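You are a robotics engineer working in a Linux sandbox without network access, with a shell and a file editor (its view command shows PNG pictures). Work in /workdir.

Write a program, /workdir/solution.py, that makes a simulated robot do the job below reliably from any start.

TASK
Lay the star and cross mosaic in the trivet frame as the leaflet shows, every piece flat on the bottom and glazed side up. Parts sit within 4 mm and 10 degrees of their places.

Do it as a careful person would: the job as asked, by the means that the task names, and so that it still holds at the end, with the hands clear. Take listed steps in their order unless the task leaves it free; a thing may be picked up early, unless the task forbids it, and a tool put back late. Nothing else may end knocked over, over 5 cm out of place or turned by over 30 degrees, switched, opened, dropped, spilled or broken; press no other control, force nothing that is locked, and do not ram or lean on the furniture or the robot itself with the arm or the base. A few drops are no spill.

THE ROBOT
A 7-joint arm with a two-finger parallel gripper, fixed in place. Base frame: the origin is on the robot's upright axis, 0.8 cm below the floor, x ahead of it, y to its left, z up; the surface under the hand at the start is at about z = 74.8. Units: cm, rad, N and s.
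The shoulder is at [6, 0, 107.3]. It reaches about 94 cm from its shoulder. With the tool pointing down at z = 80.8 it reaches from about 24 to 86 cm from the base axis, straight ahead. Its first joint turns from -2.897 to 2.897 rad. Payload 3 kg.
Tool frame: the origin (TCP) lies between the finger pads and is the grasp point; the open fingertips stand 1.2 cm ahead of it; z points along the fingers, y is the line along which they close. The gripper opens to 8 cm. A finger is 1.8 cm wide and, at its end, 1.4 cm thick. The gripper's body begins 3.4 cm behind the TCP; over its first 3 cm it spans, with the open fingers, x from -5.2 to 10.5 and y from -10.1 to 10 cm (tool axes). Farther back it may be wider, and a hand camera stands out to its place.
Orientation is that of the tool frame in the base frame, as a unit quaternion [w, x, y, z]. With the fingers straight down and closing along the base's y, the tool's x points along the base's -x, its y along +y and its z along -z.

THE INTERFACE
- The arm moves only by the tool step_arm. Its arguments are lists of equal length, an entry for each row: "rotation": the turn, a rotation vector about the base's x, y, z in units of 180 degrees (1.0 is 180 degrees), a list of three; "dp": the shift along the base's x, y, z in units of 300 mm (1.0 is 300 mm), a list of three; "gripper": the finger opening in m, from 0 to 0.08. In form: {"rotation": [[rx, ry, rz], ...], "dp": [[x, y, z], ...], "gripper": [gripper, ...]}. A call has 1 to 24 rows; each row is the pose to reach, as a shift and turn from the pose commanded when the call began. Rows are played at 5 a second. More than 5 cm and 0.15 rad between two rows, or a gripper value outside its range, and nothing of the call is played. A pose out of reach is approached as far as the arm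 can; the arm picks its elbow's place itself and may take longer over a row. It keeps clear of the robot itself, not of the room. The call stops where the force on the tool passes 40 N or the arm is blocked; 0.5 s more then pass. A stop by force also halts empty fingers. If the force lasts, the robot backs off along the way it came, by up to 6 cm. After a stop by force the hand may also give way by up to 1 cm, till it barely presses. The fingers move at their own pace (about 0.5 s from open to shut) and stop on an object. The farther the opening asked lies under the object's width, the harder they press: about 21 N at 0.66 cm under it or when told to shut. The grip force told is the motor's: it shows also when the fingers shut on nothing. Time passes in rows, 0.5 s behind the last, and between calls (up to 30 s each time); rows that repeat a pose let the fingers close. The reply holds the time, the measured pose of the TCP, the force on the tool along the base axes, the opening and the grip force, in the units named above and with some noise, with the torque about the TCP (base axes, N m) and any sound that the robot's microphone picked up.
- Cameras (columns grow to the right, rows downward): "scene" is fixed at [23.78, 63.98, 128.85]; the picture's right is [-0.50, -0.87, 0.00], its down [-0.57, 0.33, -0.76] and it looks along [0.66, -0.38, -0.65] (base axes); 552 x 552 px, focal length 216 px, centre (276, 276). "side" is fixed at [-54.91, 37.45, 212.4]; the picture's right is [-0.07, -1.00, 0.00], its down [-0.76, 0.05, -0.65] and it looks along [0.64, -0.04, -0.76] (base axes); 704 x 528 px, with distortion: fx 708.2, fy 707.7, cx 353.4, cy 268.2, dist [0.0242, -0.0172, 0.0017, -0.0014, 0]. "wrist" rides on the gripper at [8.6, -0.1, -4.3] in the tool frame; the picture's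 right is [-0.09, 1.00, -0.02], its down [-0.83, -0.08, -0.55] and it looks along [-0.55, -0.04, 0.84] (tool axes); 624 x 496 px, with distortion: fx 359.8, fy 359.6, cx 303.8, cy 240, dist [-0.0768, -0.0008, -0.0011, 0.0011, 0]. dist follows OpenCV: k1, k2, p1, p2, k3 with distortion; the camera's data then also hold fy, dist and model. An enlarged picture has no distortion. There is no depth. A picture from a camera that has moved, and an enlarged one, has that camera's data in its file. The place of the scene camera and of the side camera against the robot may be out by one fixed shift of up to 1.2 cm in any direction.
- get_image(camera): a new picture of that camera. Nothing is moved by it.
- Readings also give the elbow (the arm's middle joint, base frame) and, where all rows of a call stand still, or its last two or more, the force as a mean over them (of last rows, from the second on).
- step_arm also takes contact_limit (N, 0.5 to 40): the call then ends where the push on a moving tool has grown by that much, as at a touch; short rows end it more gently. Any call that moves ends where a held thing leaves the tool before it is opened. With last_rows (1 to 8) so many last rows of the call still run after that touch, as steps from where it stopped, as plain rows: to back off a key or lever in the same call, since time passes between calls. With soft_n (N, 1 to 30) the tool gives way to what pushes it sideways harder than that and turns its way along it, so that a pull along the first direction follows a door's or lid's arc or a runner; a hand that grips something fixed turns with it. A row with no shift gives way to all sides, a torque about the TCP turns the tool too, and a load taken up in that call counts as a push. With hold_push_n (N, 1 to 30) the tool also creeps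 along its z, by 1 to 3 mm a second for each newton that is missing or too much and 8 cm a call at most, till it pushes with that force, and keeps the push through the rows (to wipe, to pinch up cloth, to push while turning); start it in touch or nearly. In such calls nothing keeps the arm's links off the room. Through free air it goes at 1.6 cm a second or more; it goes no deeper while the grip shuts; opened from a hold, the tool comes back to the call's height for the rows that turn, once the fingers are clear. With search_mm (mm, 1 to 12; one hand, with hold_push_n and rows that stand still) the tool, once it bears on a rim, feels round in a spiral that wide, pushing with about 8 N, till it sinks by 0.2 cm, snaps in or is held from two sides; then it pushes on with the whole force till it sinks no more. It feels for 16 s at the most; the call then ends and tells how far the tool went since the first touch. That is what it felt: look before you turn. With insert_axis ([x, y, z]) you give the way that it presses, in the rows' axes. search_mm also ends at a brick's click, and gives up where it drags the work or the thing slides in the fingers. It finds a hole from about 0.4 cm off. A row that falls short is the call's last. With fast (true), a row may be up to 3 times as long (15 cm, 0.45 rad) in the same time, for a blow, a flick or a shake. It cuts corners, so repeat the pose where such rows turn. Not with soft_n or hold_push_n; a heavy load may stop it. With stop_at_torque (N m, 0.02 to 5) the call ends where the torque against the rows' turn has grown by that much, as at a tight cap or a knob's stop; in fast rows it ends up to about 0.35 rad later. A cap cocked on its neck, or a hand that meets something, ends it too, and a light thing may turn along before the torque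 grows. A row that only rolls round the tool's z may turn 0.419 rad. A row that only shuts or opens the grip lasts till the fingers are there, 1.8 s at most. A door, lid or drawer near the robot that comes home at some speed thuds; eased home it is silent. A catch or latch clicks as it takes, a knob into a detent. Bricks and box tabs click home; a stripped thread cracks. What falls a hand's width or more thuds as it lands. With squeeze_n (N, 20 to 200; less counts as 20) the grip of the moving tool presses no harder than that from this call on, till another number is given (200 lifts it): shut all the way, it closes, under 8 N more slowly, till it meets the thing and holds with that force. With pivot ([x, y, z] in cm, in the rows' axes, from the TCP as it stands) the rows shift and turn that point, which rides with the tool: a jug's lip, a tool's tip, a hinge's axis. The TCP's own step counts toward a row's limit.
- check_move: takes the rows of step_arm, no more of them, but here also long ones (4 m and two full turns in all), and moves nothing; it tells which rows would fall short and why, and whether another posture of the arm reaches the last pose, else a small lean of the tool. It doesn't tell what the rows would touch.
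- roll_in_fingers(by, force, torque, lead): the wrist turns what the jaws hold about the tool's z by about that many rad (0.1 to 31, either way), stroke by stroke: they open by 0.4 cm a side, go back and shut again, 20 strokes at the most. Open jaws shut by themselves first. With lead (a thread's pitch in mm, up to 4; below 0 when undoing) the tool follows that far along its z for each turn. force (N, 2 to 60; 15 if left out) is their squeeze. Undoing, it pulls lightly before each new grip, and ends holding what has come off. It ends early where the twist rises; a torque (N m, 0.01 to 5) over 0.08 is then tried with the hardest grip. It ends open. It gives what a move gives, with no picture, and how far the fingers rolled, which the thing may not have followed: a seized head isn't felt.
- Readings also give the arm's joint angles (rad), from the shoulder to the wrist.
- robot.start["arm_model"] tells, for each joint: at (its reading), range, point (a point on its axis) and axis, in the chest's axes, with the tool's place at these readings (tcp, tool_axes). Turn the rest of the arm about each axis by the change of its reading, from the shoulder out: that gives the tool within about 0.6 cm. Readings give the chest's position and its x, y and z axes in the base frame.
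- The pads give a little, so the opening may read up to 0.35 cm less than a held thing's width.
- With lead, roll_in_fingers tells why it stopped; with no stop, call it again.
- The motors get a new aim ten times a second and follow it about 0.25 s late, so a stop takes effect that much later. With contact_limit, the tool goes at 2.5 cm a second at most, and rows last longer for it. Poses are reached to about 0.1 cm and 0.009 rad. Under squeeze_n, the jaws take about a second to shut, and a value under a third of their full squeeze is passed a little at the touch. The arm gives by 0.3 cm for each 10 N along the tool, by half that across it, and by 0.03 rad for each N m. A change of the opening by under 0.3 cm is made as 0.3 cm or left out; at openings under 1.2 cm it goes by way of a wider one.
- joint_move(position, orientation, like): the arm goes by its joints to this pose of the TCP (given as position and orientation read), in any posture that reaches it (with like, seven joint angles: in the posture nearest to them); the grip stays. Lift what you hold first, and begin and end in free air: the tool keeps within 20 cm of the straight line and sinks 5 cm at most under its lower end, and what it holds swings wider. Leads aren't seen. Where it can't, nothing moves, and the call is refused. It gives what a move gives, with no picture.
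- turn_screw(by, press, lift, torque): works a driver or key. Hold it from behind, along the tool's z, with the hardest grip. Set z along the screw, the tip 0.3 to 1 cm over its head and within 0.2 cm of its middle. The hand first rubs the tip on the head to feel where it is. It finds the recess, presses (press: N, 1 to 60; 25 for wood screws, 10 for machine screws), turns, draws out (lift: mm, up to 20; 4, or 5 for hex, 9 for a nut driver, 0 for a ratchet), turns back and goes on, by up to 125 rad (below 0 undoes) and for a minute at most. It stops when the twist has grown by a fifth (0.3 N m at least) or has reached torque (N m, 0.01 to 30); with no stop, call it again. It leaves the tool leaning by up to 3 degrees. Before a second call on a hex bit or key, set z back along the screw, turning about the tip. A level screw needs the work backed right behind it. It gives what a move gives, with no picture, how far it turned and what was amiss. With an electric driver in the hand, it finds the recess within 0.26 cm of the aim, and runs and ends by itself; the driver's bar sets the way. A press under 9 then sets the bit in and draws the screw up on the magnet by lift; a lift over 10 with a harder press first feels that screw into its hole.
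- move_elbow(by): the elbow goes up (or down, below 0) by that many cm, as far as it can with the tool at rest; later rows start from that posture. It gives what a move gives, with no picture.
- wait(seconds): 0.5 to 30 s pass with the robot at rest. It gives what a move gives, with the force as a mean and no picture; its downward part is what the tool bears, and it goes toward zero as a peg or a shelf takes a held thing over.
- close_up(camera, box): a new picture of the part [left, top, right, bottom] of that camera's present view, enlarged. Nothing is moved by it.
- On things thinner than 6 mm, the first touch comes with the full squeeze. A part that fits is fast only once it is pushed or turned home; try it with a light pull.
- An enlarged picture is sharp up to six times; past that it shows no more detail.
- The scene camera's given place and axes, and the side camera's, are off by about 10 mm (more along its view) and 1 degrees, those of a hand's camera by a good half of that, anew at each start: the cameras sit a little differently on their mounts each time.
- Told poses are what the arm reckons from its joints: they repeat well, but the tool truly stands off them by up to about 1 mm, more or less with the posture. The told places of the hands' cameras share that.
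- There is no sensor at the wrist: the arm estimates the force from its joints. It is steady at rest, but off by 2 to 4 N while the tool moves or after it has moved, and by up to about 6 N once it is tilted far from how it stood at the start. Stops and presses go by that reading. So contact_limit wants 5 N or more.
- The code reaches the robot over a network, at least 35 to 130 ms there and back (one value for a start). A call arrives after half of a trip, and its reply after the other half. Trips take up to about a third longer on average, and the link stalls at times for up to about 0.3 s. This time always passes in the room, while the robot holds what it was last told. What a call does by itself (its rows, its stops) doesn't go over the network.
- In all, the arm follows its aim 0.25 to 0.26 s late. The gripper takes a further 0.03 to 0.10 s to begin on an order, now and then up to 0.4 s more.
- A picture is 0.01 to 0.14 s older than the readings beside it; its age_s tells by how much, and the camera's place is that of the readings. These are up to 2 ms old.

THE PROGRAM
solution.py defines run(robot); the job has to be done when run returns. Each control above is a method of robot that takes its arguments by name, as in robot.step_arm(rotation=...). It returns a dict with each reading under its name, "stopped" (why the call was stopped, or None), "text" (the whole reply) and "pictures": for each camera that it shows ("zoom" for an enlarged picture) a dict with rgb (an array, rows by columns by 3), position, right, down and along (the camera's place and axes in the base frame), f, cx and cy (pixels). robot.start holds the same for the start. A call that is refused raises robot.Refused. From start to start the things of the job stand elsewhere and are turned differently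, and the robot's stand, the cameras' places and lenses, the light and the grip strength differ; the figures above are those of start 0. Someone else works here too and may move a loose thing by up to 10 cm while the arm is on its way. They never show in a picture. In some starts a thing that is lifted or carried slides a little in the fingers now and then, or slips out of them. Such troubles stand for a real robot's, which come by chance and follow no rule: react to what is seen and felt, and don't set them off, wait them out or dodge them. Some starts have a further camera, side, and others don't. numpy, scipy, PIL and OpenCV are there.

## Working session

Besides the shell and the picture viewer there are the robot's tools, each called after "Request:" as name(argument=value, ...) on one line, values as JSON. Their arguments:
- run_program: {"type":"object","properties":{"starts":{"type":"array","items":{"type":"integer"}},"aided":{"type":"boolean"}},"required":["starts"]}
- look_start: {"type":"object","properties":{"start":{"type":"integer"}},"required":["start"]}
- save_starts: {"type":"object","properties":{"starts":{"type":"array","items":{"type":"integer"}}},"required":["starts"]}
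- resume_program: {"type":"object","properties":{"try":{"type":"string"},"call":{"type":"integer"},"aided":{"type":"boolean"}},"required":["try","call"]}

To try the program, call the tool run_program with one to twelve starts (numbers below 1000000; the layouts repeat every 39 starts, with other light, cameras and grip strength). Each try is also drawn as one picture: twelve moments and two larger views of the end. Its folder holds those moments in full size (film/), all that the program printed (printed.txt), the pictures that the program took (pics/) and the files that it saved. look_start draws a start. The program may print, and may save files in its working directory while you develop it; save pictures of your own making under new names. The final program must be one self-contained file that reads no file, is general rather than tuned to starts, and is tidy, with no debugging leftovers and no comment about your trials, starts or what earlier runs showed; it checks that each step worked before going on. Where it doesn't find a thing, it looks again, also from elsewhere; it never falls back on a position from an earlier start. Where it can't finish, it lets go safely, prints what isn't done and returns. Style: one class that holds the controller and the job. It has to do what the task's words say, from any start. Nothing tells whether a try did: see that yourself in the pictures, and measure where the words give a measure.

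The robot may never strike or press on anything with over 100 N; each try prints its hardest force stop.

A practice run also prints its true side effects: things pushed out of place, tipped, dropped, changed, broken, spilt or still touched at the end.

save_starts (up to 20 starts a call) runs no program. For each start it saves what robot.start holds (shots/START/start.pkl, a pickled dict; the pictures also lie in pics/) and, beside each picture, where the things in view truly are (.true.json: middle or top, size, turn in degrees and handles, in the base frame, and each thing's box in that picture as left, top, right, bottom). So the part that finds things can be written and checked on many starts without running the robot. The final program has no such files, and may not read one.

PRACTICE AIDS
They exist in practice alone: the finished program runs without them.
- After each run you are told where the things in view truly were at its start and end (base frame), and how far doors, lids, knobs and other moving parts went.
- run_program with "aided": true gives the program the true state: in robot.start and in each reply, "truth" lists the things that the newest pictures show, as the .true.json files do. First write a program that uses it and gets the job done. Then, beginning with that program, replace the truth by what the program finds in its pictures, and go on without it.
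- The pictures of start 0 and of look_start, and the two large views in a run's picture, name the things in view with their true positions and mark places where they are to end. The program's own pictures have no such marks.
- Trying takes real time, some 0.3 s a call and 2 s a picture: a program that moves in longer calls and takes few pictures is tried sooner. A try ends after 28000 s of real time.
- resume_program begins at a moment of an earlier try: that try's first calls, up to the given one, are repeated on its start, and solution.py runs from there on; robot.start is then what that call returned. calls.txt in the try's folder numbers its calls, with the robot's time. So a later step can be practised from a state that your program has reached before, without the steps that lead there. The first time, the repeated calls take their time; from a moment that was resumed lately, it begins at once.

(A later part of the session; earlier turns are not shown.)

Request:
run_program(starts=[48,49,50,51,52,53,54,55,56,57,58,59], aided=true)

```text
start 48: the program ran to its end; ended at 647 s after 531 calls; force stops 0; side effects: none; picture: runs/022_start48/film.png
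truly, at the start (base frame, cm): trivet frame middle [50.6, 31.4, 74.2], turned -28.0 degrees; corner piece middle [45.8, 15.2, 74.0], turned -119.0 degrees; edge piece middle [39.8, 39.6, 74.0], turned -38.0 degrees; star piece middle [32.2, 32.4, 74.0], turned -31.0 degrees; corner piece middle [53.2, 18.3, 74.0], turned 152.0 degrees; edge piece middle [82.0, 20.3, 74.0], turned -157.0 degrees; star piece middle [34.1, 64.2, 74.0], turned -67.0 degrees; corner piece middle [72.2, 33.9, 74.0], turned -140.0 degrees; edge piece middle [23.7, 67.4, 74.0], turned 146.0 degrees; star piece middle [56.0, 9.1, 74.0], turned -161.0 degrees; corner piece middle [69.6, 15.6, 74.0], turned -26.0 degrees; edge piece middle [65.8, 24.1, 74.0], turned 61.0 degrees; star piece middle [24.4, 48.9, 74.0], turned -117.0 degrees; cross piece middle [37.5, 52.9, 74.0], turned -11.0 degrees; number five tile middle [0.6, 60.3, 78.0], turned -41.0 degrees; sprig tile middle [-4.7, 64.9, 78.0], turned -41.0 degrees
truly, at the end (base frame, cm): trivet frame middle [50.6, 31.4, 74.2], turned -28.0 degrees; corner piece middle [45.7, 32.5, 74.8], turned -29.0 degrees; edge piece middle [47.9, 36.7, 74.8], turned -118.0 degrees; star piece middle [56.4, 35.8, 74.8], turned -28.0 degrees; corner piece middle [54.1, 28.0, 74.8], turned 62.0 degrees; edge piece middle [54.4, 38.6, 74.8], turned 152.0 degrees; star piece middle [50.9, 38.8, 74.8], turned -163.0 degrees; corner piece middle [58.7, 36.4, 74.8], turned 152.0 degrees; edge piece middle [49.9, 30.2, 74.8], turned -28.0 degrees; star piece middle [47.9, 33.1, 74.8], turned -164.0 degrees; corner piece middle [50.1, 40.9, 74.8], turned -118.0 degrees; edge piece middle [56.3, 32.2, 74.8], turned 62.0 degrees; star piece middle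 [53.5, 30.2, 74.8], turned -73.0 degrees; cross piece middle [52.3, 34.5, 74.8], turned -118.0 degrees; leaflet middle [75.2, 58.8, 87.0], turned -45.0 degrees
All pieces lie flat, at most 1.4 mm off their places.
worst mm/dz/deg [1.5 0.2 1. ]
cpu 32 pics 157 stops 2 MB 214

start 49: the program ran to its end; ended at 226 s after 172 calls; force stops 0; side effects: none; picture: runs/022_start49/film.png
truly, at the start (base frame, cm): trivet frame middle [45.2, 34.4, 75.1], turned -43.0 degrees; corner piece middle [39.5, 19.3, 74.9], turned -164.0 degrees; edge piece middle [16.9, 49.5, 74.9], turned 133.0 degrees; star piece middle [7.1, 54.2, 74.9], turned -54.0 degrees; corner piece middle [51.2, 3.9, 74.9], turned 106.0 degrees; edge piece middle [47.9, 16.5, 74.9], turned -151.0 degrees; star piece middle [31.7, 40.7, 74.9], turned -147.0 degrees; corner piece middle [33.2, 71.7, 74.9], turned 25.0 degrees; edge piece middle [24.2, 43.6, 74.9], turned 152.0 degrees; star piece middle [77.0, 22.2, 74.9], turned 28.0 degrees; corner piece middle [40.9, 11.6, 74.9], turned 117.0 degrees; edge piece middle [61.9, 15.6, 74.9], turned 38.0 degrees; star piece middle [27.5, 57.7, 74.9], turned -97.0 degrees; cross piece middle [61.5, 41.8, 74.9], turned 120.0 degrees
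truly, at the end (base frame, cm): 
The job is not finished: no free place on the table could be reached.
Not in place: corner, corner, edge, edge, edge, edge, blue star, blue star, yellow star, yellow star, cross.
aceback (most recent call last):
  File "solution.py", line 1575, in run
    if 'truth' in robot.start: _score(job, robot)
                               ~~~~~~^^^^^^^^^^^^
  File "solution.py", line 1562, in _score
    t = [t for t in T if t['name'] == 'trivet frame'][0]; s = job.size; y = t['yaw'] * DEG
        ~~~~~~~~~~~~~~~~~~~~~~~~~~~~~~~~~~~~~~~~~~~~~^^^
IndexError: list index out of range

cpu 12 pics 34 stops 21 MB 187

start 50: the program ran to its end; ended at 585 s after 470 calls; force stops 0; side effects: none; picture: runs/022_start50/film.png
truly, at the start (base frame, cm): trivet frame middle [56.1, 30.4, 75.1], turned -51.0 degrees; corner piece middle [40.6, 37.3, 74.9], turned -165.0 degrees; edge piece middle [33.4, 59.1, 74.9], turned -19.0 degrees; star piece middle [59.5, 3.2, 74.9], turned -84.0 degrees; corner piece middle [72.5, 7.2, 74.9], turned 138.0 degrees; edge piece middle [80.7, 27.9, 74.9], turned -36.0 degrees; star piece middle [42.7, 62.9, 74.9], turned -143.0 degrees; corner piece middle [69.9, -8.1, 74.9], turned 167.0 degrees; edge piece middle [88.0, 12.1, 74.9], turned 24.0 degrees; star piece middle [51.2, 53.3, 74.9], turned 171.0 degrees; corner piece middle [85.4, 21.9, 74.9], turned 99.0 degrees; edge piece middle [30.4, 35.9, 74.9], turned -167.0 degrees; star piece middle [49.9, 41.9, 74.9], turned 43.0 degrees; cross piece middle [59.0, 49.1, 74.9], turned 155.0 degrees; number five tile middle [10.2, 62.2, 79.3], turned -38.0 degrees; sprig tile middle [4.1, 66.9, 79.3], turned -38.0 degrees
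truly, at the end (base frame, cm): trivet frame middle [56.1, 30.4, 75.1], turned -51.0 degrees; corner piece middle [58.2, 25.6, 75.7], turned 38.0 degrees; edge piece middle [55.0, 29.5, 75.7], turned -51.0 degrees; star piece middle [63.6, 32.1, 75.7], turned -97.0 degrees; corner piece middle [66.0, 31.9, 75.7], turned 128.0 degrees; edge piece middle [55.8, 36.6, 75.7], turned -141.0 degrees; star piece middle [58.5, 28.0, 75.7], turned 174.0 degrees; corner piece middle [51.8, 33.4, 75.7], turned -52.0 degrees; edge piece middle [62.9, 35.8, 75.7], turned 128.0 degrees; star piece middle [54.3, 33.2, 75.7], turned 128.0 degrees; corner piece middle [59.7, 40.0, 75.7], turned -142.0 degrees; edge piece middle [62.1, 28.8, 75.7], turned 39.0 degrees; star piece middle [59.5, 37.4, 75.7], turned -6.0 degrees; cross piece middle [58.9, 32.7, 75.7], turned -141.0 degrees; leaflet middle [81.1, 54.0, 88.3], turned -48.0 degrees
All pieces lie flat, at most 1.8 mm off their places.
worst mm/dz/deg [1.6 0.6 1. ]
cpu 26 pics 123 stops 1 MB 210

start 51: the program ran to its end; ended at 642 s after 507 calls; force stops 0; side effects: none; picture: runs/022_start51/film.png
truly, at the start (base frame, cm): trivet frame middle [32.2, 46.3, 74.1], turned -67.0 degrees; corner piece middle [24.4, 60.0, 73.9], turned 93.0 degrees; edge piece middle [9.8, 71.8, 73.9], turned 54.0 degrees; star piece middle [44.3, 9.6, 73.9], turned 116.0 degrees; corner piece middle [47.6, 21.5, 73.9], turned 28.0 degrees; edge piece middle [24.2, 64.6, 73.9], turned -102.0 degrees; star piece middle [63.0, 29.4, 73.9], turned 119.0 degrees; corner piece middle [33.7, 71.6, 73.9], turned 34.0 degrees; edge piece middle [44.4, 62.8, 73.9], turned -7.0 degrees; star piece middle [28.1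, 77.8, 73.9], turned -38.0 degrees; corner piece middle [39.5, 15.3, 73.9], turned 69.0 degrees; edge piece middle [41.9, 27.8, 73.9], turned 18.0 degrees; star piece middle [10.8, 55.8, 73.9], turned -55.0 degrees; cross piece middle [69.4, 36.7, 73.9], turned 20.0 degrees
truly, at the end (base frame, cm): trivet frame middle [32.2, 46.3, 74.1], turned -67.0 degrees; corner piece middle [32.9, 41.2, 74.8], turned 23.0 degrees; edge piece middle [37.5, 43.1, 74.8], turned 24.0 degrees; star piece middle [31.1, 49.5, 74.8], turned -157.0 degrees; corner piece middle [28.8, 50.3, 74.8], turned -67.0 degrees; edge piece middle [40.2, 49.7, 74.8], turned 113.0 degrees; star piece middle [33.8, 43.3, 74.8], turned -112.0 degrees; corner piece middle [42.2, 45.0, 74.8], turned 113.0 degrees; edge piece middle [33.5, 52.3, 74.8], turned -157.0 degrees; star piece middle [39.9, 45.9, 74.8], turned 158.0 degrees; corner piece middle [38.1, 54.4, 74.8], turned -157.0 degrees; edge piece middle [30.9, 45.7, 74.8], turned -67.0 degrees; star piece middle [37.3, 52.1, 74.8], turned -67.0 degrees; cross piece middle [35.6, 47.7, 74.8], turned 113.0 degrees; leaflet middle [61.1, 68.0, 86.6], turned -52.0 degrees
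All pieces lie flat, at most 2.0 mm off their places.
worst mm/dz/deg [1.8 0.3 1. ]
cpu 29 pics 131 stops 3 MB 213

start 52: the program ran to its end; ended at 625 s after 499 calls; force stops 0; side effects: none; picture: runs/022_start52/film.png
truly, at the start (base frame, cm): trivet frame middle [49.1, 29.7, 75.0], turned -32.0 degrees; corner piece middle [64.0, 13.5, 74.8], turned -140.0 degrees; edge piece middle [44.0, 63.0, 74.8], turned 76.0 degrees; star piece middle [35.0, 42.8, 74.8], turned 118.0 degrees; corner piece middle [28.0, 47.6, 74.8], turned 147.0 degrees; edge piece middle [47.4, 46.9, 74.8], turned -113.0 degrees; star piece middle [36.5, 57.6, 74.8], turned 88.0 degrees; corner piece middle [22.0, 33.3, 74.8], turned 73.0 degrees; edge piece middle [46.7, 14.7, 74.8], turned -22.0 degrees; star piece middle [71.9, 29.5, 74.8], turned 37.0 degrees; corner piece middle [36.6, 18.2, 74.8], turned -57.0 degrees; edge piece middle [28.4, 31.7, 74.8], turned -129.0 degrees; star piece middle [23.0, 61.0, 74.8], turned 114.0 degrees; cross piece middle [64.3, 20.9, 74.8], turned 68.0 degrees; leaflet middle [75.9, 53.4, 87.4], turned -46.0 degrees
truly, at the end (base frame, cm): trivet frame middle [49.1, 29.7, 75.0], turned -32.0 degrees; corner piece middle [44.2, 31.2, 75.6], turned -32.0 degrees; edge piece middle [53.6, 36.7, 75.6], turned 148.0 degrees; star piece middle [46.6, 31.6, 75.6], turned 148.0 degrees; corner piece middle [52.5, 26.2, 75.6], turned 58.0 degrees; edge piece middle [48.4, 28.6, 75.6], turned -32.0 degrees; star piece middle [49.9, 37.0, 75.6], turned 13.0 degrees; corner piece middle [57.5, 34.2, 75.6], turned 148.0 degrees; edge piece middle [46.8, 35.2, 75.6], turned -122.0 degrees; star piece middle [55.4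, 33.7, 75.6], turned 58.0 degrees; corner piece middle [49.4, 39.3, 75.6], turned -122.0 degrees; edge piece middle [55.1, 30.1, 75.6], turned 59.0 degrees; star piece middle [52.0, 28.3, 75.6], turned 103.0 degrees; cross piece middle [50.9, 32.6, 75.6], turned -31.0 degrees; leaflet middle [75.9, 53.4, 87.4], turned -46.0 degrees
All pieces lie flat, at most 1.5 mm off their places.
worst mm/dz/deg [2.2 0.1 1. ]
cpu 29 pics 131 stops 3 MB 213

start 53: the program ran to its end; ended at 558 s after 479 calls; force stops 0; side effects: none; picture: runs/022_start53/film.png
truly, at the start (base frame, cm): trivet frame middle [54.2, 26.2, 74.5], turned -35.0 degrees; corner piece middle [35.1, 29.7, 74.2], turned 2.0 degrees; edge piece middle [32.4, 50.3, 74.2], turned 171.0 degrees; star piece middle [77.2, 22.8, 74.2], turned -25.0 degrees; corner piece middle [75.0, 2.0, 74.2], turned 20.0 degrees; edge piece middle [56.6, 50.3, 74.2], turned -98.0 degrees; star piece middle [44.9, 43.3, 74.2], turned -11.0 degrees; corner piece middle [41.6, 62.8, 74.2], turned 102.0 degrees; edge piece middle [27.7, 32.2, 74.2], turned -170.0 degrees; star piece middle [70.4, -5.3, 74.2], turned -112.0 degrees; corner piece middle [69.6, 27.8, 74.2], turned -35.0 degrees; edge piece middle [80.0, 14.9, 74.2], turned 38.0 degrees; star piece middle [61.5, 5.0, 74.2], turned 137.0 degrees; cross piece middle [23.2, 56.6, 74.2], turned 22.0 degrees
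truly, at the end (base frame, cm): trivet frame middle [54.2, 26.2, 74.5], turned -35.0 degrees; corner piece middle [55.1, 36.1, 75.1], turned -123.0 degrees; edge piece middle [52.3, 32.1, 75.1], turned -125.0 degrees; star piece middle [60.9, 29.9, 75.1], turned 10.0 degrees; corner piece middle [63.3, 30.3, 75.1], turned 146.0 degrees; edge piece middle [59.1, 33.2, 75.1], turned 145.0 degrees; star piece middle [57.1, 24.5, 75.1], turned -35.0 degrees; corner piece middle [49.4, 27.9, 75.1], turned -37.0 degrees; edge piece middle [60.4, 26.3, 75.1], turned 55.0 degrees; star piece middle [51.7, 28.3, 75.1], turned 10.0 degrees; corner piece middle [57.4, 22.1, 75.1], turned 55.0 degrees; edge piece middle [53.4, 25.1, 75.1], turned -35.0 degrees; star piece middle [55.4, 33.7, 75.1], turned 145.0 degrees; cross piece middle [56.2, 29.1, 75.1], turned -125.0 degrees; leaflet middle [76.0, 53.8, 86.2], turned -38.0 degrees
All pieces lie flat, at most 1.5 mm off their places.
worst mm/dz/deg [1.4 0.6 2. ]
cpu 27 pics 126 stops 3 MB 212

start 54: the program ran to its end; ended at 541 s after 461 calls; force stops 1, the hardest at 40 N; side effects: none; picture: runs/022_start54/film.png
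truly, at the start (base frame, cm): trivet frame middle [62.7, 32.9, 75.1], turned -32.0 degrees; corner piece middle [36.3, 39.6, 74.9], turned 54.0 degrees; edge piece middle [44.9, 26.4, 74.9], turned -133.0 degrees; star piece middle [57.3, 59.0, 74.9], turned -109.0 degrees; corner piece middle [66.3, 52.5, 74.9], turned -166.0 degrees; edge piece middle [83.7, 24.1, 74.9], turned -157.0 degrees; star piece middle [83.5, 12.2, 74.9], turned -2.0 degrees; corner piece middle [37.4, 52.1, 74.9], turned 17.0 degrees; edge piece middle [36.5, 33.4, 74.9], turned -58.0 degrees; star piece middle [77.4, 2.5, 74.9], turned 78.0 degrees; corner piece middle [73.8, 19.6, 74.9], turned 36.0 degrees; edge piece middle [45.0, 34.0, 74.9], turned 3.0 degrees; star piece middle [64.9, 7.8, 74.9], turned -67.0 degrees; cross piece middle [49.1, 43.4, 74.9], turned 69.0 degrees; number five tile middle [12.8, 56.0, 78.7], turned -53.0 degrees; sprig tile middle [8.7, 61.5, 78.7], turned -53.0 degrees
truly, at the end (base frame, cm): trivet frame middle [62.7, 32.9, 75.1], turned -32.0 degrees; corner piece middle [66.3, 29.0, 75.7], turned 59.0 degrees; edge piece middle [62.0, 31.7, 75.7], turned -32.0 degrees; star piece middle [60.0, 34.8, 75.7], turned -31.0 degrees; corner piece middle [71.7, 37.6, 75.7], turned 148.0 degrees; edge piece middle [67.2, 40.2, 75.7], turned 148.0 degrees; star piece middle [63.5, 40.4, 75.7], turned 13.0 degrees; corner piece middle [57.8, 34.2, 75.7], turned -32.0 degrees; edge piece middle [60.3, 38.6, 75.7], turned -122.0 degrees; star piece middle [69.2, 37.0, 75.7], turned -167.0 degrees; corner piece middle [62.9, 42.9, 75.7], turned -122.0 degrees; edge piece middle [68.9, 33.3, 75.7], turned 58.0 degrees; star piece middle [65.7, 31.4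, 75.7], turned -77.0 degrees; cross piece middle [64.5, 35.9, 75.7], turned -32.0 degrees; leaflet middle [91.7, 52.7, 87.2], turned -47.0 degrees
All pieces lie flat, at most 1.5 mm off their places.
worst mm/dz/deg [2.2 0.5 1. ]
cpu 27 pics 124 stops 1 MB 211

start 55: the program ran to its end; ended at 603 s after 505 calls; force stops 0; side effects: none; picture: runs/022_start55/film.png
truly, at the start (base frame, cm): trivet frame middle [54.3, 26.7, 75.6], turned -25.0 degrees; corner piece middle [74.7, 26.8, 75.4], turned 47.0 degrees; edge piece middle [79.6, 17.0, 75.4], turned -14.0 degrees; star piece middle [40.7, 35.4, 75.4], turned -146.0 degrees; corner piece middle [67.9, -8.9, 75.4], turned 74.0 degrees; edge piece middle [30.9, 31.8, 75.4], turned -53.0 degrees; star piece middle [51.3, 55.0, 75.4], turned 91.0 degrees; corner piece middle [47.6, 48.1, 75.4], turned -117.0 degrees; edge piece middle [24.4, 37.5, 75.4], turned -97.0 degrees; star piece middle [36.2, 58.2, 75.4], turned -22.0 degrees; corner piece middle [47.5, 40.5, 75.4], turned 6.0 degrees; edge piece middle [70.6, 11.6, 75.4], turned 72.0 degrees; star piece middle [62.2, 43.7, 75.4], turned -22.0 degrees; cross piece middle [73.0, -3.3, 75.4], turned -50.0 degrees; number five tile middle [9.5, 52.1, 79.7], turned -35.0 degrees; sprig tile middle [3.5, 56.3, 79.7], turned -35.0 degrees
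truly, at the end (base frame, cm): trivet frame middle [54.3, 26.7, 75.6], turned -25.0 degrees; corner piece middle [58.0, 23.6, 76.2], turned 65.0 degrees; edge piece middle [60.0, 27.8, 76.2], turned 65.0 degrees; star piece middle [59.8, 31.1, 76.2], turned -70.0 degrees; corner piece middle [53.5, 35.9, 76.2], turned -115.0 degrees; edge piece middle [53.8, 25.5, 76.2], turned -25.0 degrees; star piece middle [54.2, 33.7, 76.2], turned 110.0 degrees; corner piece middle [49.6, 27.6, 76.2], turned -25.0 degrees; edge piece middle [57.7, 33.9, 76.2], turned 155.0 degrees; star piece middle [51.7, 28.3, 76.2], turned -115.0 degrees; corner piece middle [61.9, 31.9, 76.2], turned 154.0 degrees; edge piece middle [51.5, 31.7, 76.2], turned -115.0 degrees; star piece middle [57.2, 25.7, 76.2], turned -25.0 degrees; cross piece middle [55.8, 29.7, 76.2], turned -115.0 degrees; leaflet middle [79.9, 49.4, 87.2], turned -36.0 degrees
All pieces lie flat, at most 1.2 mm off their places.
worst mm/dz/deg [1.4 0.4 1. ]
cpu 30 pics 132 stops 3 MB 210

start 56: the program ran to its end; ended at 561 s after 491 calls; force stops 0; side effects: none; picture: runs/022_start56/film.png
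truly, at the start (base frame, cm): trivet frame middle [54.9, 37.5, 74.1], turned -37.0 degrees; corner piece middle [38.5, 41.6, 73.9], turned -29.0 degrees; edge piece middle [22.6, 45.6, 73.9], turned -12.0 degrees; star piece middle [42.3, 55.7, 73.9], turned 166.0 degrees; corner piece middle [74.1, 26.2, 73.9], turned 40.0 degrees; edge piece middle [31.6, 37.1, 73.9], turned -160.0 degrees; star piece middle [50.7, 71.0, 73.9], turned 130.0 degrees; corner piece middle [38.7, 27.2, 73.9], turned -39.0 degrees; edge piece middle [57.0, 21.9, 73.9], turned 137.0 degrees; star piece middle [67.8, 17.2, 73.9], turned -83.0 degrees; corner piece middle [78.6, 30.3, 73.9], turned 144.0 degrees; edge piece middle [51.8, 17.0, 73.9], turned -58.0 degrees; star piece middle [45.5, 48.8, 73.9], turned -69.0 degrees; cross piece middle [60.4, 9.4, 73.9], turned 157.0 degrees; number five tile middle [-0.4, 66.4, 77.6], turned -33.0 degrees
truly, at the end (base frame, cm): trivet frame middle [54.9, 37.5, 74.1], turned -37.0 degrees; corner piece middle [50.2, 39.3, 74.7], turned -37.0 degrees; edge piece middle [54.2, 36.5, 74.7], turned -36.0 degrees; star piece middle [52.5, 39.6, 74.7], turned 144.0 degrees; corner piece middle [63.5, 41.2, 74.7], turned 143.0 degrees; edge piece middle [53.2, 43.0, 74.7], turned -127.0 degrees; star piece middle [57.6, 35.9, 74.7], turned 54.0 degrees; corner piece middle [57.9, 33.6, 74.7], turned 53.0 degrees; edge piece middle [59.7, 44.0, 74.7], turned 144.0 degrees; star piece middle [61.3, 40.9, 74.7], turned -37.0 degrees; corner piece middle [55.8, 47.1, 74.7], turned -127.0 degrees; edge piece middle [60.7, 37.4, 74.7], turned 53.0 degrees; star piece middle [56.3, 44.6, 74.7], turned -81.0 degrees; cross piece middle [57.0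, 40.2, 74.7], turned -127.0 degrees; leaflet middle [77.5, 55.8, 85.8], turned -50.0 degrees
All pieces lie flat, at most 2.0 mm off their places.
worst mm/dz/deg [2.9 0.3 1. ]
cpu 30 pics 131 stops 1 MB 211

start 57: the program ran to its end; ended at 772 s after 634 calls; force stops 0; side effects: none; picture: runs/022_start57/film.png
truly, at the start (base frame, cm): trivet frame middle [62.9, 30.7, 75.2], turned -55.0 degrees; corner piece middle [56.2, 46.8, 75.0], turned -157.0 degrees; edge piece middle [56.0, 11.2, 75.0], turned -78.0 degrees; star piece middle [77.4, 7.0, 75.0], turned 27.0 degrees; corner piece middle [77.6, 20.8, 75.0], turned 105.0 degrees; edge piece middle [91.5, 10.0, 75.0], turned 62.0 degrees; star piece middle [39.6, 48.8, 75.0], turned -156.0 degrees; corner piece middle [36.4, 35.5, 75.0], turned 32.0 degrees; edge piece middle [86.7, 28.2, 75.0], turned 49.0 degrees; star piece middle [68.7, 13.4, 75.0], turned 102.0 degrees; corner piece middle [63.4, 65.1, 75.0], turned -42.0 degrees; edge piece middle [86.1, 17.4, 75.0], turned -152.0 degrees; star piece middle [49.7, 40.2, 75.0], turned 94.0 degrees; cross piece middle [38.5, 59.7, 75.0], turned -64.0 degrees
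truly, at the end (base frame, cm): trivet frame middle [62.9, 30.7, 75.2], turned -55.0 degrees; corner piece middle [64.7, 25.8, 75.8], turned 35.0 degrees; edge piece middle [61.8, 29.9, 75.8], turned -55.0 degrees; star piece middle [70.5, 32.0, 75.8], turned -100.0 degrees; corner piece middle [72.9, 31.6, 75.8], turned 126.0 degrees; edge piece middle [68.8, 28.7, 75.8], turned 36.0 degrees; star piece middle [66.7, 37.4, 75.8], turned -145.0 degrees; corner piece middle [58.8, 33.9, 75.8], turned -55.0 degrees; edge piece middle [70.0, 35.7, 75.8], turned 125.0 degrees; star piece middle [61.2, 33.5, 75.8], turned 125.0 degrees; corner piece middle [67.1, 39.8, 75.8], turned -145.0 degrees; edge piece middle [62.9, 36.9, 75.8], turned -144.0 degrees; star piece middle [65.1, 28.1, 75.8], turned 126.0 degrees; cross piece middle [65.9, 32.7, 75.8], turned 35.0 degrees; leaflet middle [92.0, 51.5, 88.3], turned -46.0 degrees
All pieces lie flat, at most 1.2 mm off their places.
worst mm/dz/deg [1.2 0.5 1. ]
cpu 41 pics 196 stops 2 MB 216

start 58: the program ran to its end; ended at 899 s after 729 calls; force stops 0; side effects: none; picture: runs/022_start58/film.png
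truly, at the start (base frame, cm): trivet frame middle [65.8, 15.1, 74.2], turned -53.0 degrees; corner piece middle [39.9, 51.5, 74.0], turned 37.0 degrees; edge piece middle [52.4, 23.3, 74.0], turned -64.0 degrees; star piece middle [66.1, 43.7, 74.0], turned -11.0 degrees; corner piece middle [83.6, 9.2, 74.0], turned -178.0 degrees; edge piece middle [42.1, 32.9, 74.0], turned 70.0 degrees; star piece middle [52.0, 37.8, 74.0], turned 175.0 degrees; corner piece middle [85.9, -4.9, 74.0], turned 108.0 degrees; edge piece middle [87.5, 22.4, 74.0], turned -108.0 degrees; star piece middle [74.8, 32.5, 74.0], turned 174.0 degrees; corner piece middle [76.0, 6.7, 74.0], turned -13.0 degrees; edge piece middle [82.4, -14.8, 74.0], turned -95.0 degrees; star piece middle [30.4, 47.1, 74.0], turned 69.0 degrees; cross piece middle [42.4, 21.7, 74.0], turned 76.0 degrees; number five tile middle [17.8, 46.4, 77.9], turned -49.0 degrees
truly, at the end (base frame, cm): trivet frame middle [65.8, 15.1, 74.2], turned -53.0 degrees; corner piece middle [61.5, 18.5, 74.9], turned -53.0 degrees; edge piece middle [65.7, 21.6, 74.9], turned -143.0 degrees; star piece middle [73.6, 16.7, 74.9], turned -8.0 degrees; corner piece middle [76.1, 16.4, 74.9], turned 127.0 degrees; edge piece middle [64.6, 14.3, 74.9], turned -53.0 degrees; star piece middle [68.2, 12.6, 74.9], turned 172.0 degrees; corner piece middle [69.8, 24.6, 74.9], turned -143.0 degrees; edge piece middle [73.0, 20.5, 74.9], turned 127.0 degrees; star piece middle [64.0, 18.0, 74.9], turned 37.0 degrees; corner piece middle [67.7, 10.0, 74.9], turned 37.0 degrees; edge piece middle [72.0, 13.2, 74.9], turned 37.0 degrees; star piece middle [69.5, 22.2, 74.9], turned -53.0 degrees; cross piece middle [68.8,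 17.4, 74.9], turned -53.0 degrees; leaflet middle [96.8, 43.4, 87.0], turned -44.0 degrees
All pieces lie flat, at most 1.5 mm off their places.
worst mm/dz/deg [1.2 0.  0. ]
cpu 46 pics 230 stops 5 MB 215

start 59: the program ran to its end; ended at 612 s after 488 calls; force stops 0; side effects: none; picture: runs/022_start59/film.png
truly, at the start (base frame, cm): trivet frame middle [59.4, 42.6, 74.7], turned 115.0 degrees; corner piece middle [15.0, 54.4, 74.5], turned 155.0 degrees; edge piece middle [74.8, 34.2, 74.5], turned -144.0 degrees; star piece middle [41.4, 51.0, 74.5], turned -166.0 degrees; corner piece middle [73.0, 6.5, 74.5], turned 50.0 degrees; edge piece middle [47.6, 55.7, 74.5], turned -153.0 degrees; star piece middle [84.2, 23.9, 74.5], turned 69.0 degrees; corner piece middle [42.4, 67.6, 74.5], turned -149.0 degrees; edge piece middle [36.6, 57.5, 74.5], turned -114.0 degrees; star piece middle [67.9, 27.4, 74.5], turned -139.0 degrees; corner piece middle [42.5, 28.9, 74.5], turned -66.0 degrees; edge piece middle [24.4, 48.7, 74.5], turned 118.0 degrees; star piece middle [63.4, 14.4, 74.5], turned -179.0 degrees; cross piece middle [55.2, 67.3, 74.5], turned 180.0 degrees
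truly, at the end (base frame, cm): trivet frame middle [59.4, 42.6, 74.7], turned 115.0 degrees; corner piece middle [58.7, 47.3, 75.3], turned -155.0 degrees; edge piece middle [54.3, 45.4, 75.3], turned -155.0 degrees; star piece middle [52.2, 42.6, 75.3], turned -155.0 degrees; corner piece middle [62.5, 38.9, 75.3], turned 114.0 degrees; edge piece middle [60.5, 43.1, 75.3], turned 115.0 degrees; star piece middle [57.8, 45.2, 75.3], turned 115.0 degrees; corner piece middle [54.1, 34.8, 75.3], turned 25.0 degrees; edge piece middle [58.3, 36.9, 75.3], turned 25.0 degrees; star piece middle [60.4, 39.7, 75.3], turned -155.0 degrees; corner piece middle [50.1, 43.4, 75.3], turned -66.0 degrees; edge piece middle [52.1, 39.2, 75.3], turned -65.0 degrees; star piece middle [54.8, 37.0, 75.3], turned -155.0 degrees; cross piece middle [56.3, 41.1, 75.3], turned 25.0 degrees; leaflet middle [81.0, 67.1, 88.2], turned -41.0 degrees
All pieces lie flat, at most 1.1 mm off their places.
worst mm/dz/deg [1.7 0.4 1. ]
cpu 27 pics 127 stops 1 MB 210
```

```bash
cd /workdir && grep -n '!!' runs/022_start49/log.txt | cut -c1-330 | head -30; echo; grep -n '!!' runs/022_start54/log.txt | cut -c1-400; for s in 48 50 51 52 53 55 56 57 58 59; do echo == $s; grep -n '!!' runs/022_start$s/log.txt | cut -c1-260; done
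```

```text
32:  40.7 c23 !! STOP S(47.55 36.87 75.40 y81.6 l0.0 r0.0) at S(47.59 36.87 76.34 y81.7 l-0.2 r-0.1) stopped in row 15: the force on the tool changed by as much as was asked; the commanded pose now lies on the row's line, as far along as the tool got [0.60, 2.50, 0.10] []
155: 174.9 c125 !! STOP S(38.17 21.74 90.26 y117.8 l-36.0 r0.0) at S(32.74 16.94 91.74 y176.1 l-35.9 r0.1) None [-0.40, 2.40, 1.50] ["row 4 (row 4: the arm would meet the robot's body; short by 0.8 cm and 0.122 rad)"]
157: 178.0 c127 !! STOP S(38.17 21.74 90.26 y117.8 l-36.0 r0.0) at S(35.94 19.63 90.80 y141.6 l-36.1 r-0.2) None [0.60, -0.50, -0.80] ['row 6 (row 6: joint 5, 6 at its end (1 is at the shoulder); short by 0.6 cm and 0.07 rad)']
165: 181.2 c130 !! STOP S(52.01 4.64 83.33 y106.9 l0.0 r0.0) at S(45.27 10.86 86.54 y121.7 l-15.1 r-1.0) None [1.20, 0.10, 0.20] ['row 5 (row 5: joint 5, 6 at its end (1 is at the shoulder); short by 1.0 cm and 0.035 rad)']
167: 183.1 c132 !! STOP S(52.01 4.64 83.33 y106.9 l0.0 r0.0) at S(46.53 9.58 86.06 y118.9 l-12.0 r-2.0) None [-0.50, 1.30, 1.10] ['row 2 (row 2: joint 5, 6 at its end (1 is at the shoulder); short by 2.1 cm and 0.07 rad)']
170: 184.4 c133 !! STOP S(45.20 11.26 92.29 y118.9 l-36.0 r0.0) at S(46.44 9.72 86.35 y119.0 l-13.1 r-1.7) None [0.90, 0.70, 0.70] ['row 1 (row 1: joint 5, 6 at its end (1 is at the shoulder); short by 1.4 cm and 0.087 rad)']
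172: 186.1 c135 !! STOP S(45.20 11.26 92.29 y118.9 l-36.0 r0.0) at S(46.38 9.75 86.61 y118.9 l-14.2 r-2.0) None [-1.10, 2.30, -0.20] ['row 1 (row 1: joint 5, 6 at its end (1 is at the shoulder); short by 1.3 cm and 0.087 rad)']
175: 188.1 c138 !! STOP S(50.92 1.52 91.18 y118.9 l4.0 r0.0) at S(46.81 8.80 87.32 y119.0 l-12.3 r-2.7) None [0.90, 1.60, -2.00] ['row 1 (row 1: joint 5, 6 at its end (1 is at the shoulder); short by 2.3 cm and 0.07 rad)']
177: 189.8 c140 !! STOP S(50.92 1.52 91.18 y118.9 l4.0 r0.0) at S(47.11 8.12 87.98 y118.8 l-10.6 r-3.5) None [0.70, -1.10, -1.00] ['row 1 (row 1: joint 5, 6 at its end (1 is at the shoulder); short by 0.9 cm and 0.035 rad)']
196: 206.8 c152 !! STOP S(43.19 31.01 79.36 y166.7 l0.0 r0.0) at S(39.26 28.51 79.27 y177.3 l-0.1 r-0.2) None [0.20, 0.70, -0.30] ['row 6 (row 6: joint 3, 5, 6 at its end (1 is at the shoulder); short by 0.8 cm and 0.035 rad)']
198: 208.4 c154 !! STOP S(43.19 31.01 79.36 y166.7 l0.0 r0.0) at S(39.31 28.48 79.28 y176.8 l-0.1 r-0.2) None [0.10, 1.00, 0.10] ['row 1 (row 1: joint 3, 5, 6 at its end (1 is at the shoulder); short by 1.4 cm and 0.052 rad)']
203: 210.1 c156 !! STOP S(59.09 26.59 79.36 y175.0 l0.0 r0.0) at S(39.57 28.47 79.38 y176.7 l-0.1 r-0.2) None [-1.70, 0.80, -0.30] ['row 1 (row 1: joint 3, 5, 6 at its end (1 is at the shoulder); short by 1.8 cm and 0.0 rad)']
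205: 211.9 c158 !! STOP S(59.09 26.59 79.36 y175.0 l0.0 r0.0) at S(39.88 28.39 79.34 y176.3 l-0.4 r-0.6) None [-1.10, 0.50, -1.40] ['row 1 (row 1: joint 3, 5, 6 at its end (1 is at the shoulder); short by 1.6 cm and 0.0 rad)']
209: 213.6 c160 !! STOP S(59.87 27.08 79.36 y125.0 l0.0 r0.0) at S(40.22 28.33 79.34 y175.5 l-0.4 r-0.5) None [1.30, 0.70, -2.30] ['row 1 (row 1: joint 3, 5, 6 at its end (1 is at the shoulder); short by 1.5 cm and 0.07 rad)']
211: 215.3 c162 !! STOP S(59.87 27.08 79.36 y125.0 l0.0 r0.0) at S(40.52 28.22 79.35 y174.5 l-0.4 r-0.5) None [-1.00, 0.80, -1.80] ['row 1 (row 1: joint 3, 5, 6 at its end (1 is at the shoulder); short by 1.6 cm and 0.07 rad)']
215: 216.9 c164 !! STOP S(58.92 26.15 79.36 y200.0 l0.0 r0.0) at S(40.70 28.20 79.24 y175.1 l-0.9 r-0.5) None [-1.20, 1.40, -0.20] ['row 1 (row 1: joint 3, 5, 6 at its end (1 is at the shoulder); short by 1.6 cm and 0.035 rad)']
217: 218.6 c166 !! STOP S(58.92 26.15 79.36 y200.0 l0.0 r0.0) at S(40.89 28.17 79.22 y175.0 l-0.9 r-0.5) None [-1.30, 0.60, -0.80] ['row 1 (row 1: joint 3, 5, 6 at its end (1 is at the shoulder); short by 1.6 cm and 0.035 rad)']
219: 221.4 c167 !! STOP S(40.89 28.17 75.42 y175.0 l-0.9 r-0.5) at S(40.95 28.08 77.61 y175.2 l-0.8 r-0.8) stopped in row 11: the force on the tool changed by as much as was asked; the commanded pose now lies on the row's line, as far along as the tool got [-0.60, 2.20, 1.00] []
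223: 224.8 c170 !! STOP S(40.95 28.08 86.11 y175.2 l-0.8 r-0.8) at S(40.92 28.11 79.63 y175.2 l-0.9 r-0.8) None [0.00, 1.30, -1.40] ['row 1 (row 1: joint 3, 5, 6 at its end (1 is at the shoulder); short by 1.8 cm and 0.0 rad)']
224: 225.5 c171 !! STOP S(40.92 28.11 89.33 y175.2 l-0.9 r-0.8) at S(40.83 28.04 79.86 y175.2 l-0.8 r-0.9) None [0.70, 1.50, -0.40] ['row 1 (row 1: joint 3, 5, 6 at its end (1 is at the shoulder); short by 3.0 cm and 0.0 rad)']
225:!! Traceback (most recent call last):

32:  40.1 c23 !! STOP S(64.59 35.85 75.55 y71.5 l0.0 r0.0) at S(64.63 35.80 76.32 y71.4 l0.1 r-0.1) stopped in row 19: the force on the tool passed its limit at 40 N (the readings are from after the stop); the commanded pose is now the measured one [-1.00, -1.40, 2.20] []
== 48
34:  45.6 c26 !! STOP S(52.18 34.47 74.49 y76.7 l0.0 r0.0) at S(52.20 34.53 75.43 y76.8 l-0.2 r-0.0) stopped in row 17: the force on the tool changed by as much as was asked; the commanded pose now lies on the row's line, as far along as the tool got [-1.20, -
529: 538.0 c405 !! STOP S(50.84 38.77 78.31 y39.8 l0.0 r-0.0) at S(50.79 38.81 78.32 y39.8 l-0.0 r0.3) stopped in row 8: the held thing left the tool; the commanded pose is now the measured one [-2.20, 1.90, -0.40] []
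== 50
34:  44.7 c26 !! STOP S(58.97 32.70 75.33 y71.7 l0.0 r0.0) at S(59.01 32.71 76.34 y71.8 l0.1 r-0.1) stopped in row 15: the force on the tool changed by as much as was asked; the commanded pose now lies on the row's line, as far along as the tool got [-0.50, -0
== 51
32:  41.5 c23 !! STOP S(35.54 47.75 74.47 y98.3 l0.0 r0.0) at S(35.54 47.75 75.33 y98.2 l-0.2 r0.0) stopped in row 17: the force on the tool changed by as much as was asked; the commanded pose now lies on the row's line, as far along as the tool got [0.30, -1.
126: 150.4 c102 !! STOP S(32.55 40.53 76.46 y116.8 l0.0 r0.0) at S(32.55 40.52 76.62 y116.7 l-0.0 r-0.2) stopped in row 6: the force on the tool changed by as much as was asked; the commanded pose now lies on the row's line, as far along as the tool got [-0.10
222: 240.8 c174 !! STOP S(28.29 50.45 76.45 y26.2 l0.0 r0.0) at S(28.35 50.44 76.60 y26.2 l0.0 r0.1) stopped in row 6: the force on the tool changed by as much as was asked; the commanded pose now lies on the row's line, as far along as the tool got [-0.20, -1
== 52
32:  41.3 c23 !! STOP S(50.95 32.67 75.30 y76.0 l0.0 r0.0) at S(51.02 32.72 76.22 y75.9 l-0.2 r-0.0) stopped in row 18: the force on the tool changed by as much as was asked; the commanded pose now lies on the row's line, as far along as the tool got [-0.70, -
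167: 193.6 c134 !! STOP S(52.62 25.52 77.31 y48.7 l0.0 r0.0) at S(52.61 25.50 77.42 y48.7 l0.0 r0.1) stopped in row 6: the force on the tool changed by as much as was asked; the commanded pose now lies on the row's line, as far along as the tool got [-1.00, -0
215: 238.2 c170 !! STOP S(49.12 39.78 77.30 y-37.3 l0.0 r0.0) at S(49.07 39.81 77.40 y-37.3 l0.1 r-0.1) stopped in row 6: the force on the tool changed by as much as was asked; the commanded pose now lies on the row's line, as far along as the tool got [-0.40,
== 53
33:  40.0 c24 !! STOP S(56.33 29.16 74.73 y70.1 l0.0 r0.0) at S(56.33 29.13 75.68 y70.2 l0.0 r0.0) stopped in row 15: the force on the tool changed by as much as was asked; the commanded pose now lies on the row's line, as far along as the tool got [-0.10, -0.
146: 158.7 c118 !! STOP S(57.50 21.54 76.79 y62.7 l0.0 r0.0) at S(57.51 21.54 76.92 y62.4 l0.2 r-0.3) stopped in row 6: the force on the tool changed by as much as was asked; the commanded pose now lies on the row's line, as far along as the tool got [-1.60, -
264: 267.9 c208 !! STOP S(53.60 25.36 76.29 y54.9 l0.1 r0.0) at S(53.59 25.39 76.38 y55.0 l0.3 r-0.0) stopped in row 16: the force on the tool changed by as much as was asked; the commanded pose now lies on the row's line, as far along as the tool got [-2.00, 
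== 55
32:  40.9 c23 !! STOP S(55.77 29.69 75.98 y70.8 l0.0 r0.0) at S(55.79 29.66 76.84 y71.0 l0.2 r0.1) stopped in row 19: the force on the tool changed by as much as was asked; the commanded pose now lies on the row's line, as far along as the tool got [-1.50, -3.
103: 122.2 c85 !! STOP S(49.24 27.37 77.89 y72.3 l0.0 r0.0) at S(49.19 27.35 78.01 y72.4 l0.2 r0.3) stopped in row 6: the force on the tool changed by as much as was asked; the commanded pose now lies on the row's line, as far along as the tool got [-1.50, -0.
399: 399.8 c309 !! STOP S(48.04 44.66 79.64 y43.6 l0.0 r0.0) at S(47.91 44.73 79.66 y43.8 l0.2 r0.2) stopped in row 9: the held thing left the tool; the commanded pose is now the measured one [-0.30, -0.10, 2.30] []
== 56
35:  45.0 c27 !! STOP S(56.94 40.18 74.44 y78.3 l0.0 r0.0) at S(56.98 40.22 75.33 y78.4 l-0.1 r0.2) stopped in row 18: the force on the tool changed by as much as was asked; the commanded pose now lies on the row's line, as far along as the tool got [2.70, 1.9
== 57
33:  41.9 c24 !! STOP S(65.87 32.77 75.51 y68.7 l0.0 r0.0) at S(65.92 32.81 76.41 y68.7 l-0.1 r0.1) stopped in row 18: the force on the tool changed by as much as was asked; the commanded pose now lies on the row's line, as far along as the tool got [0.30, -0.
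207: 227.7 c162 !! STOP S(54.10 54.69 75.67 y209.9 l-44.9 r-0.1) at S(54.13 54.71 76.30 y209.9 l-43.7 r-0.1) stopped in row 19: the force on the tool changed by as much as was asked; the commanded pose now lies on the row's line, as far along as the tool got [
== 58
32:  40.5 c23 !! STOP S(68.81 17.41 74.52 y55.5 l0.0 r0.0) at S(68.83 17.44 75.42 y55.5 l0.0 r-0.2) stopped in row 16: the force on the tool changed by as much as was asked; the commanded pose now lies on the row's line, as far along as the tool got [0.70, 1.3
413: 450.5 c321 !! STOP S(75.56 11.64 78.83 y5.0 l0.0 r0.0) at S(75.56 11.64 78.87 y4.8 l0.2 r-0.0) stopped in row 10: the held thing left the tool; the commanded pose is now the measured one [0.40, 1.20, -0.10] []
507: 526.6 c390 !! STOP S(77.46 1.88 75.20 y125.0 l-10.0 r0.0) at S(77.50 1.89 75.55 y124.9 l-10.2 r-0.3) stopped in row 19: the force on the tool changed by as much as was asked; the commanded pose now lies on the row's line, as far along as the tool got [0.6
630: 628.3 c480 !! STOP S(70.11 29.35 78.54 y55.3 l0.0 r-0.0) at S(70.08 29.41 78.51 y55.2 l-0.1 r0.1) stopped in row 8: the held thing left the tool; the commanded pose is now the measured one [1.30, 1.90, -1.00] []
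749: 723.2 c568 !! STOP S(74.92 32.55 78.54 y195.7 l0.0 r-0.0) at S(74.95 32.54 78.57 y195.9 l-0.2 r-0.1) stopped in row 6: the held thing left the tool; the commanded pose is now the measured one [0.90, 2.50, -1.80] []
== 59
33:  41.5 c24 !! STOP S(56.38 41.13 75.04 y79.2 l0.0 r0.0) at S(56.43 41.16 75.94 y79.4 l-0.2 r-0.0) stopped in row 18: the force on the tool changed by as much as was asked; the commanded pose now lies on the row's line, as far along as the tool got [-0.40, -
```

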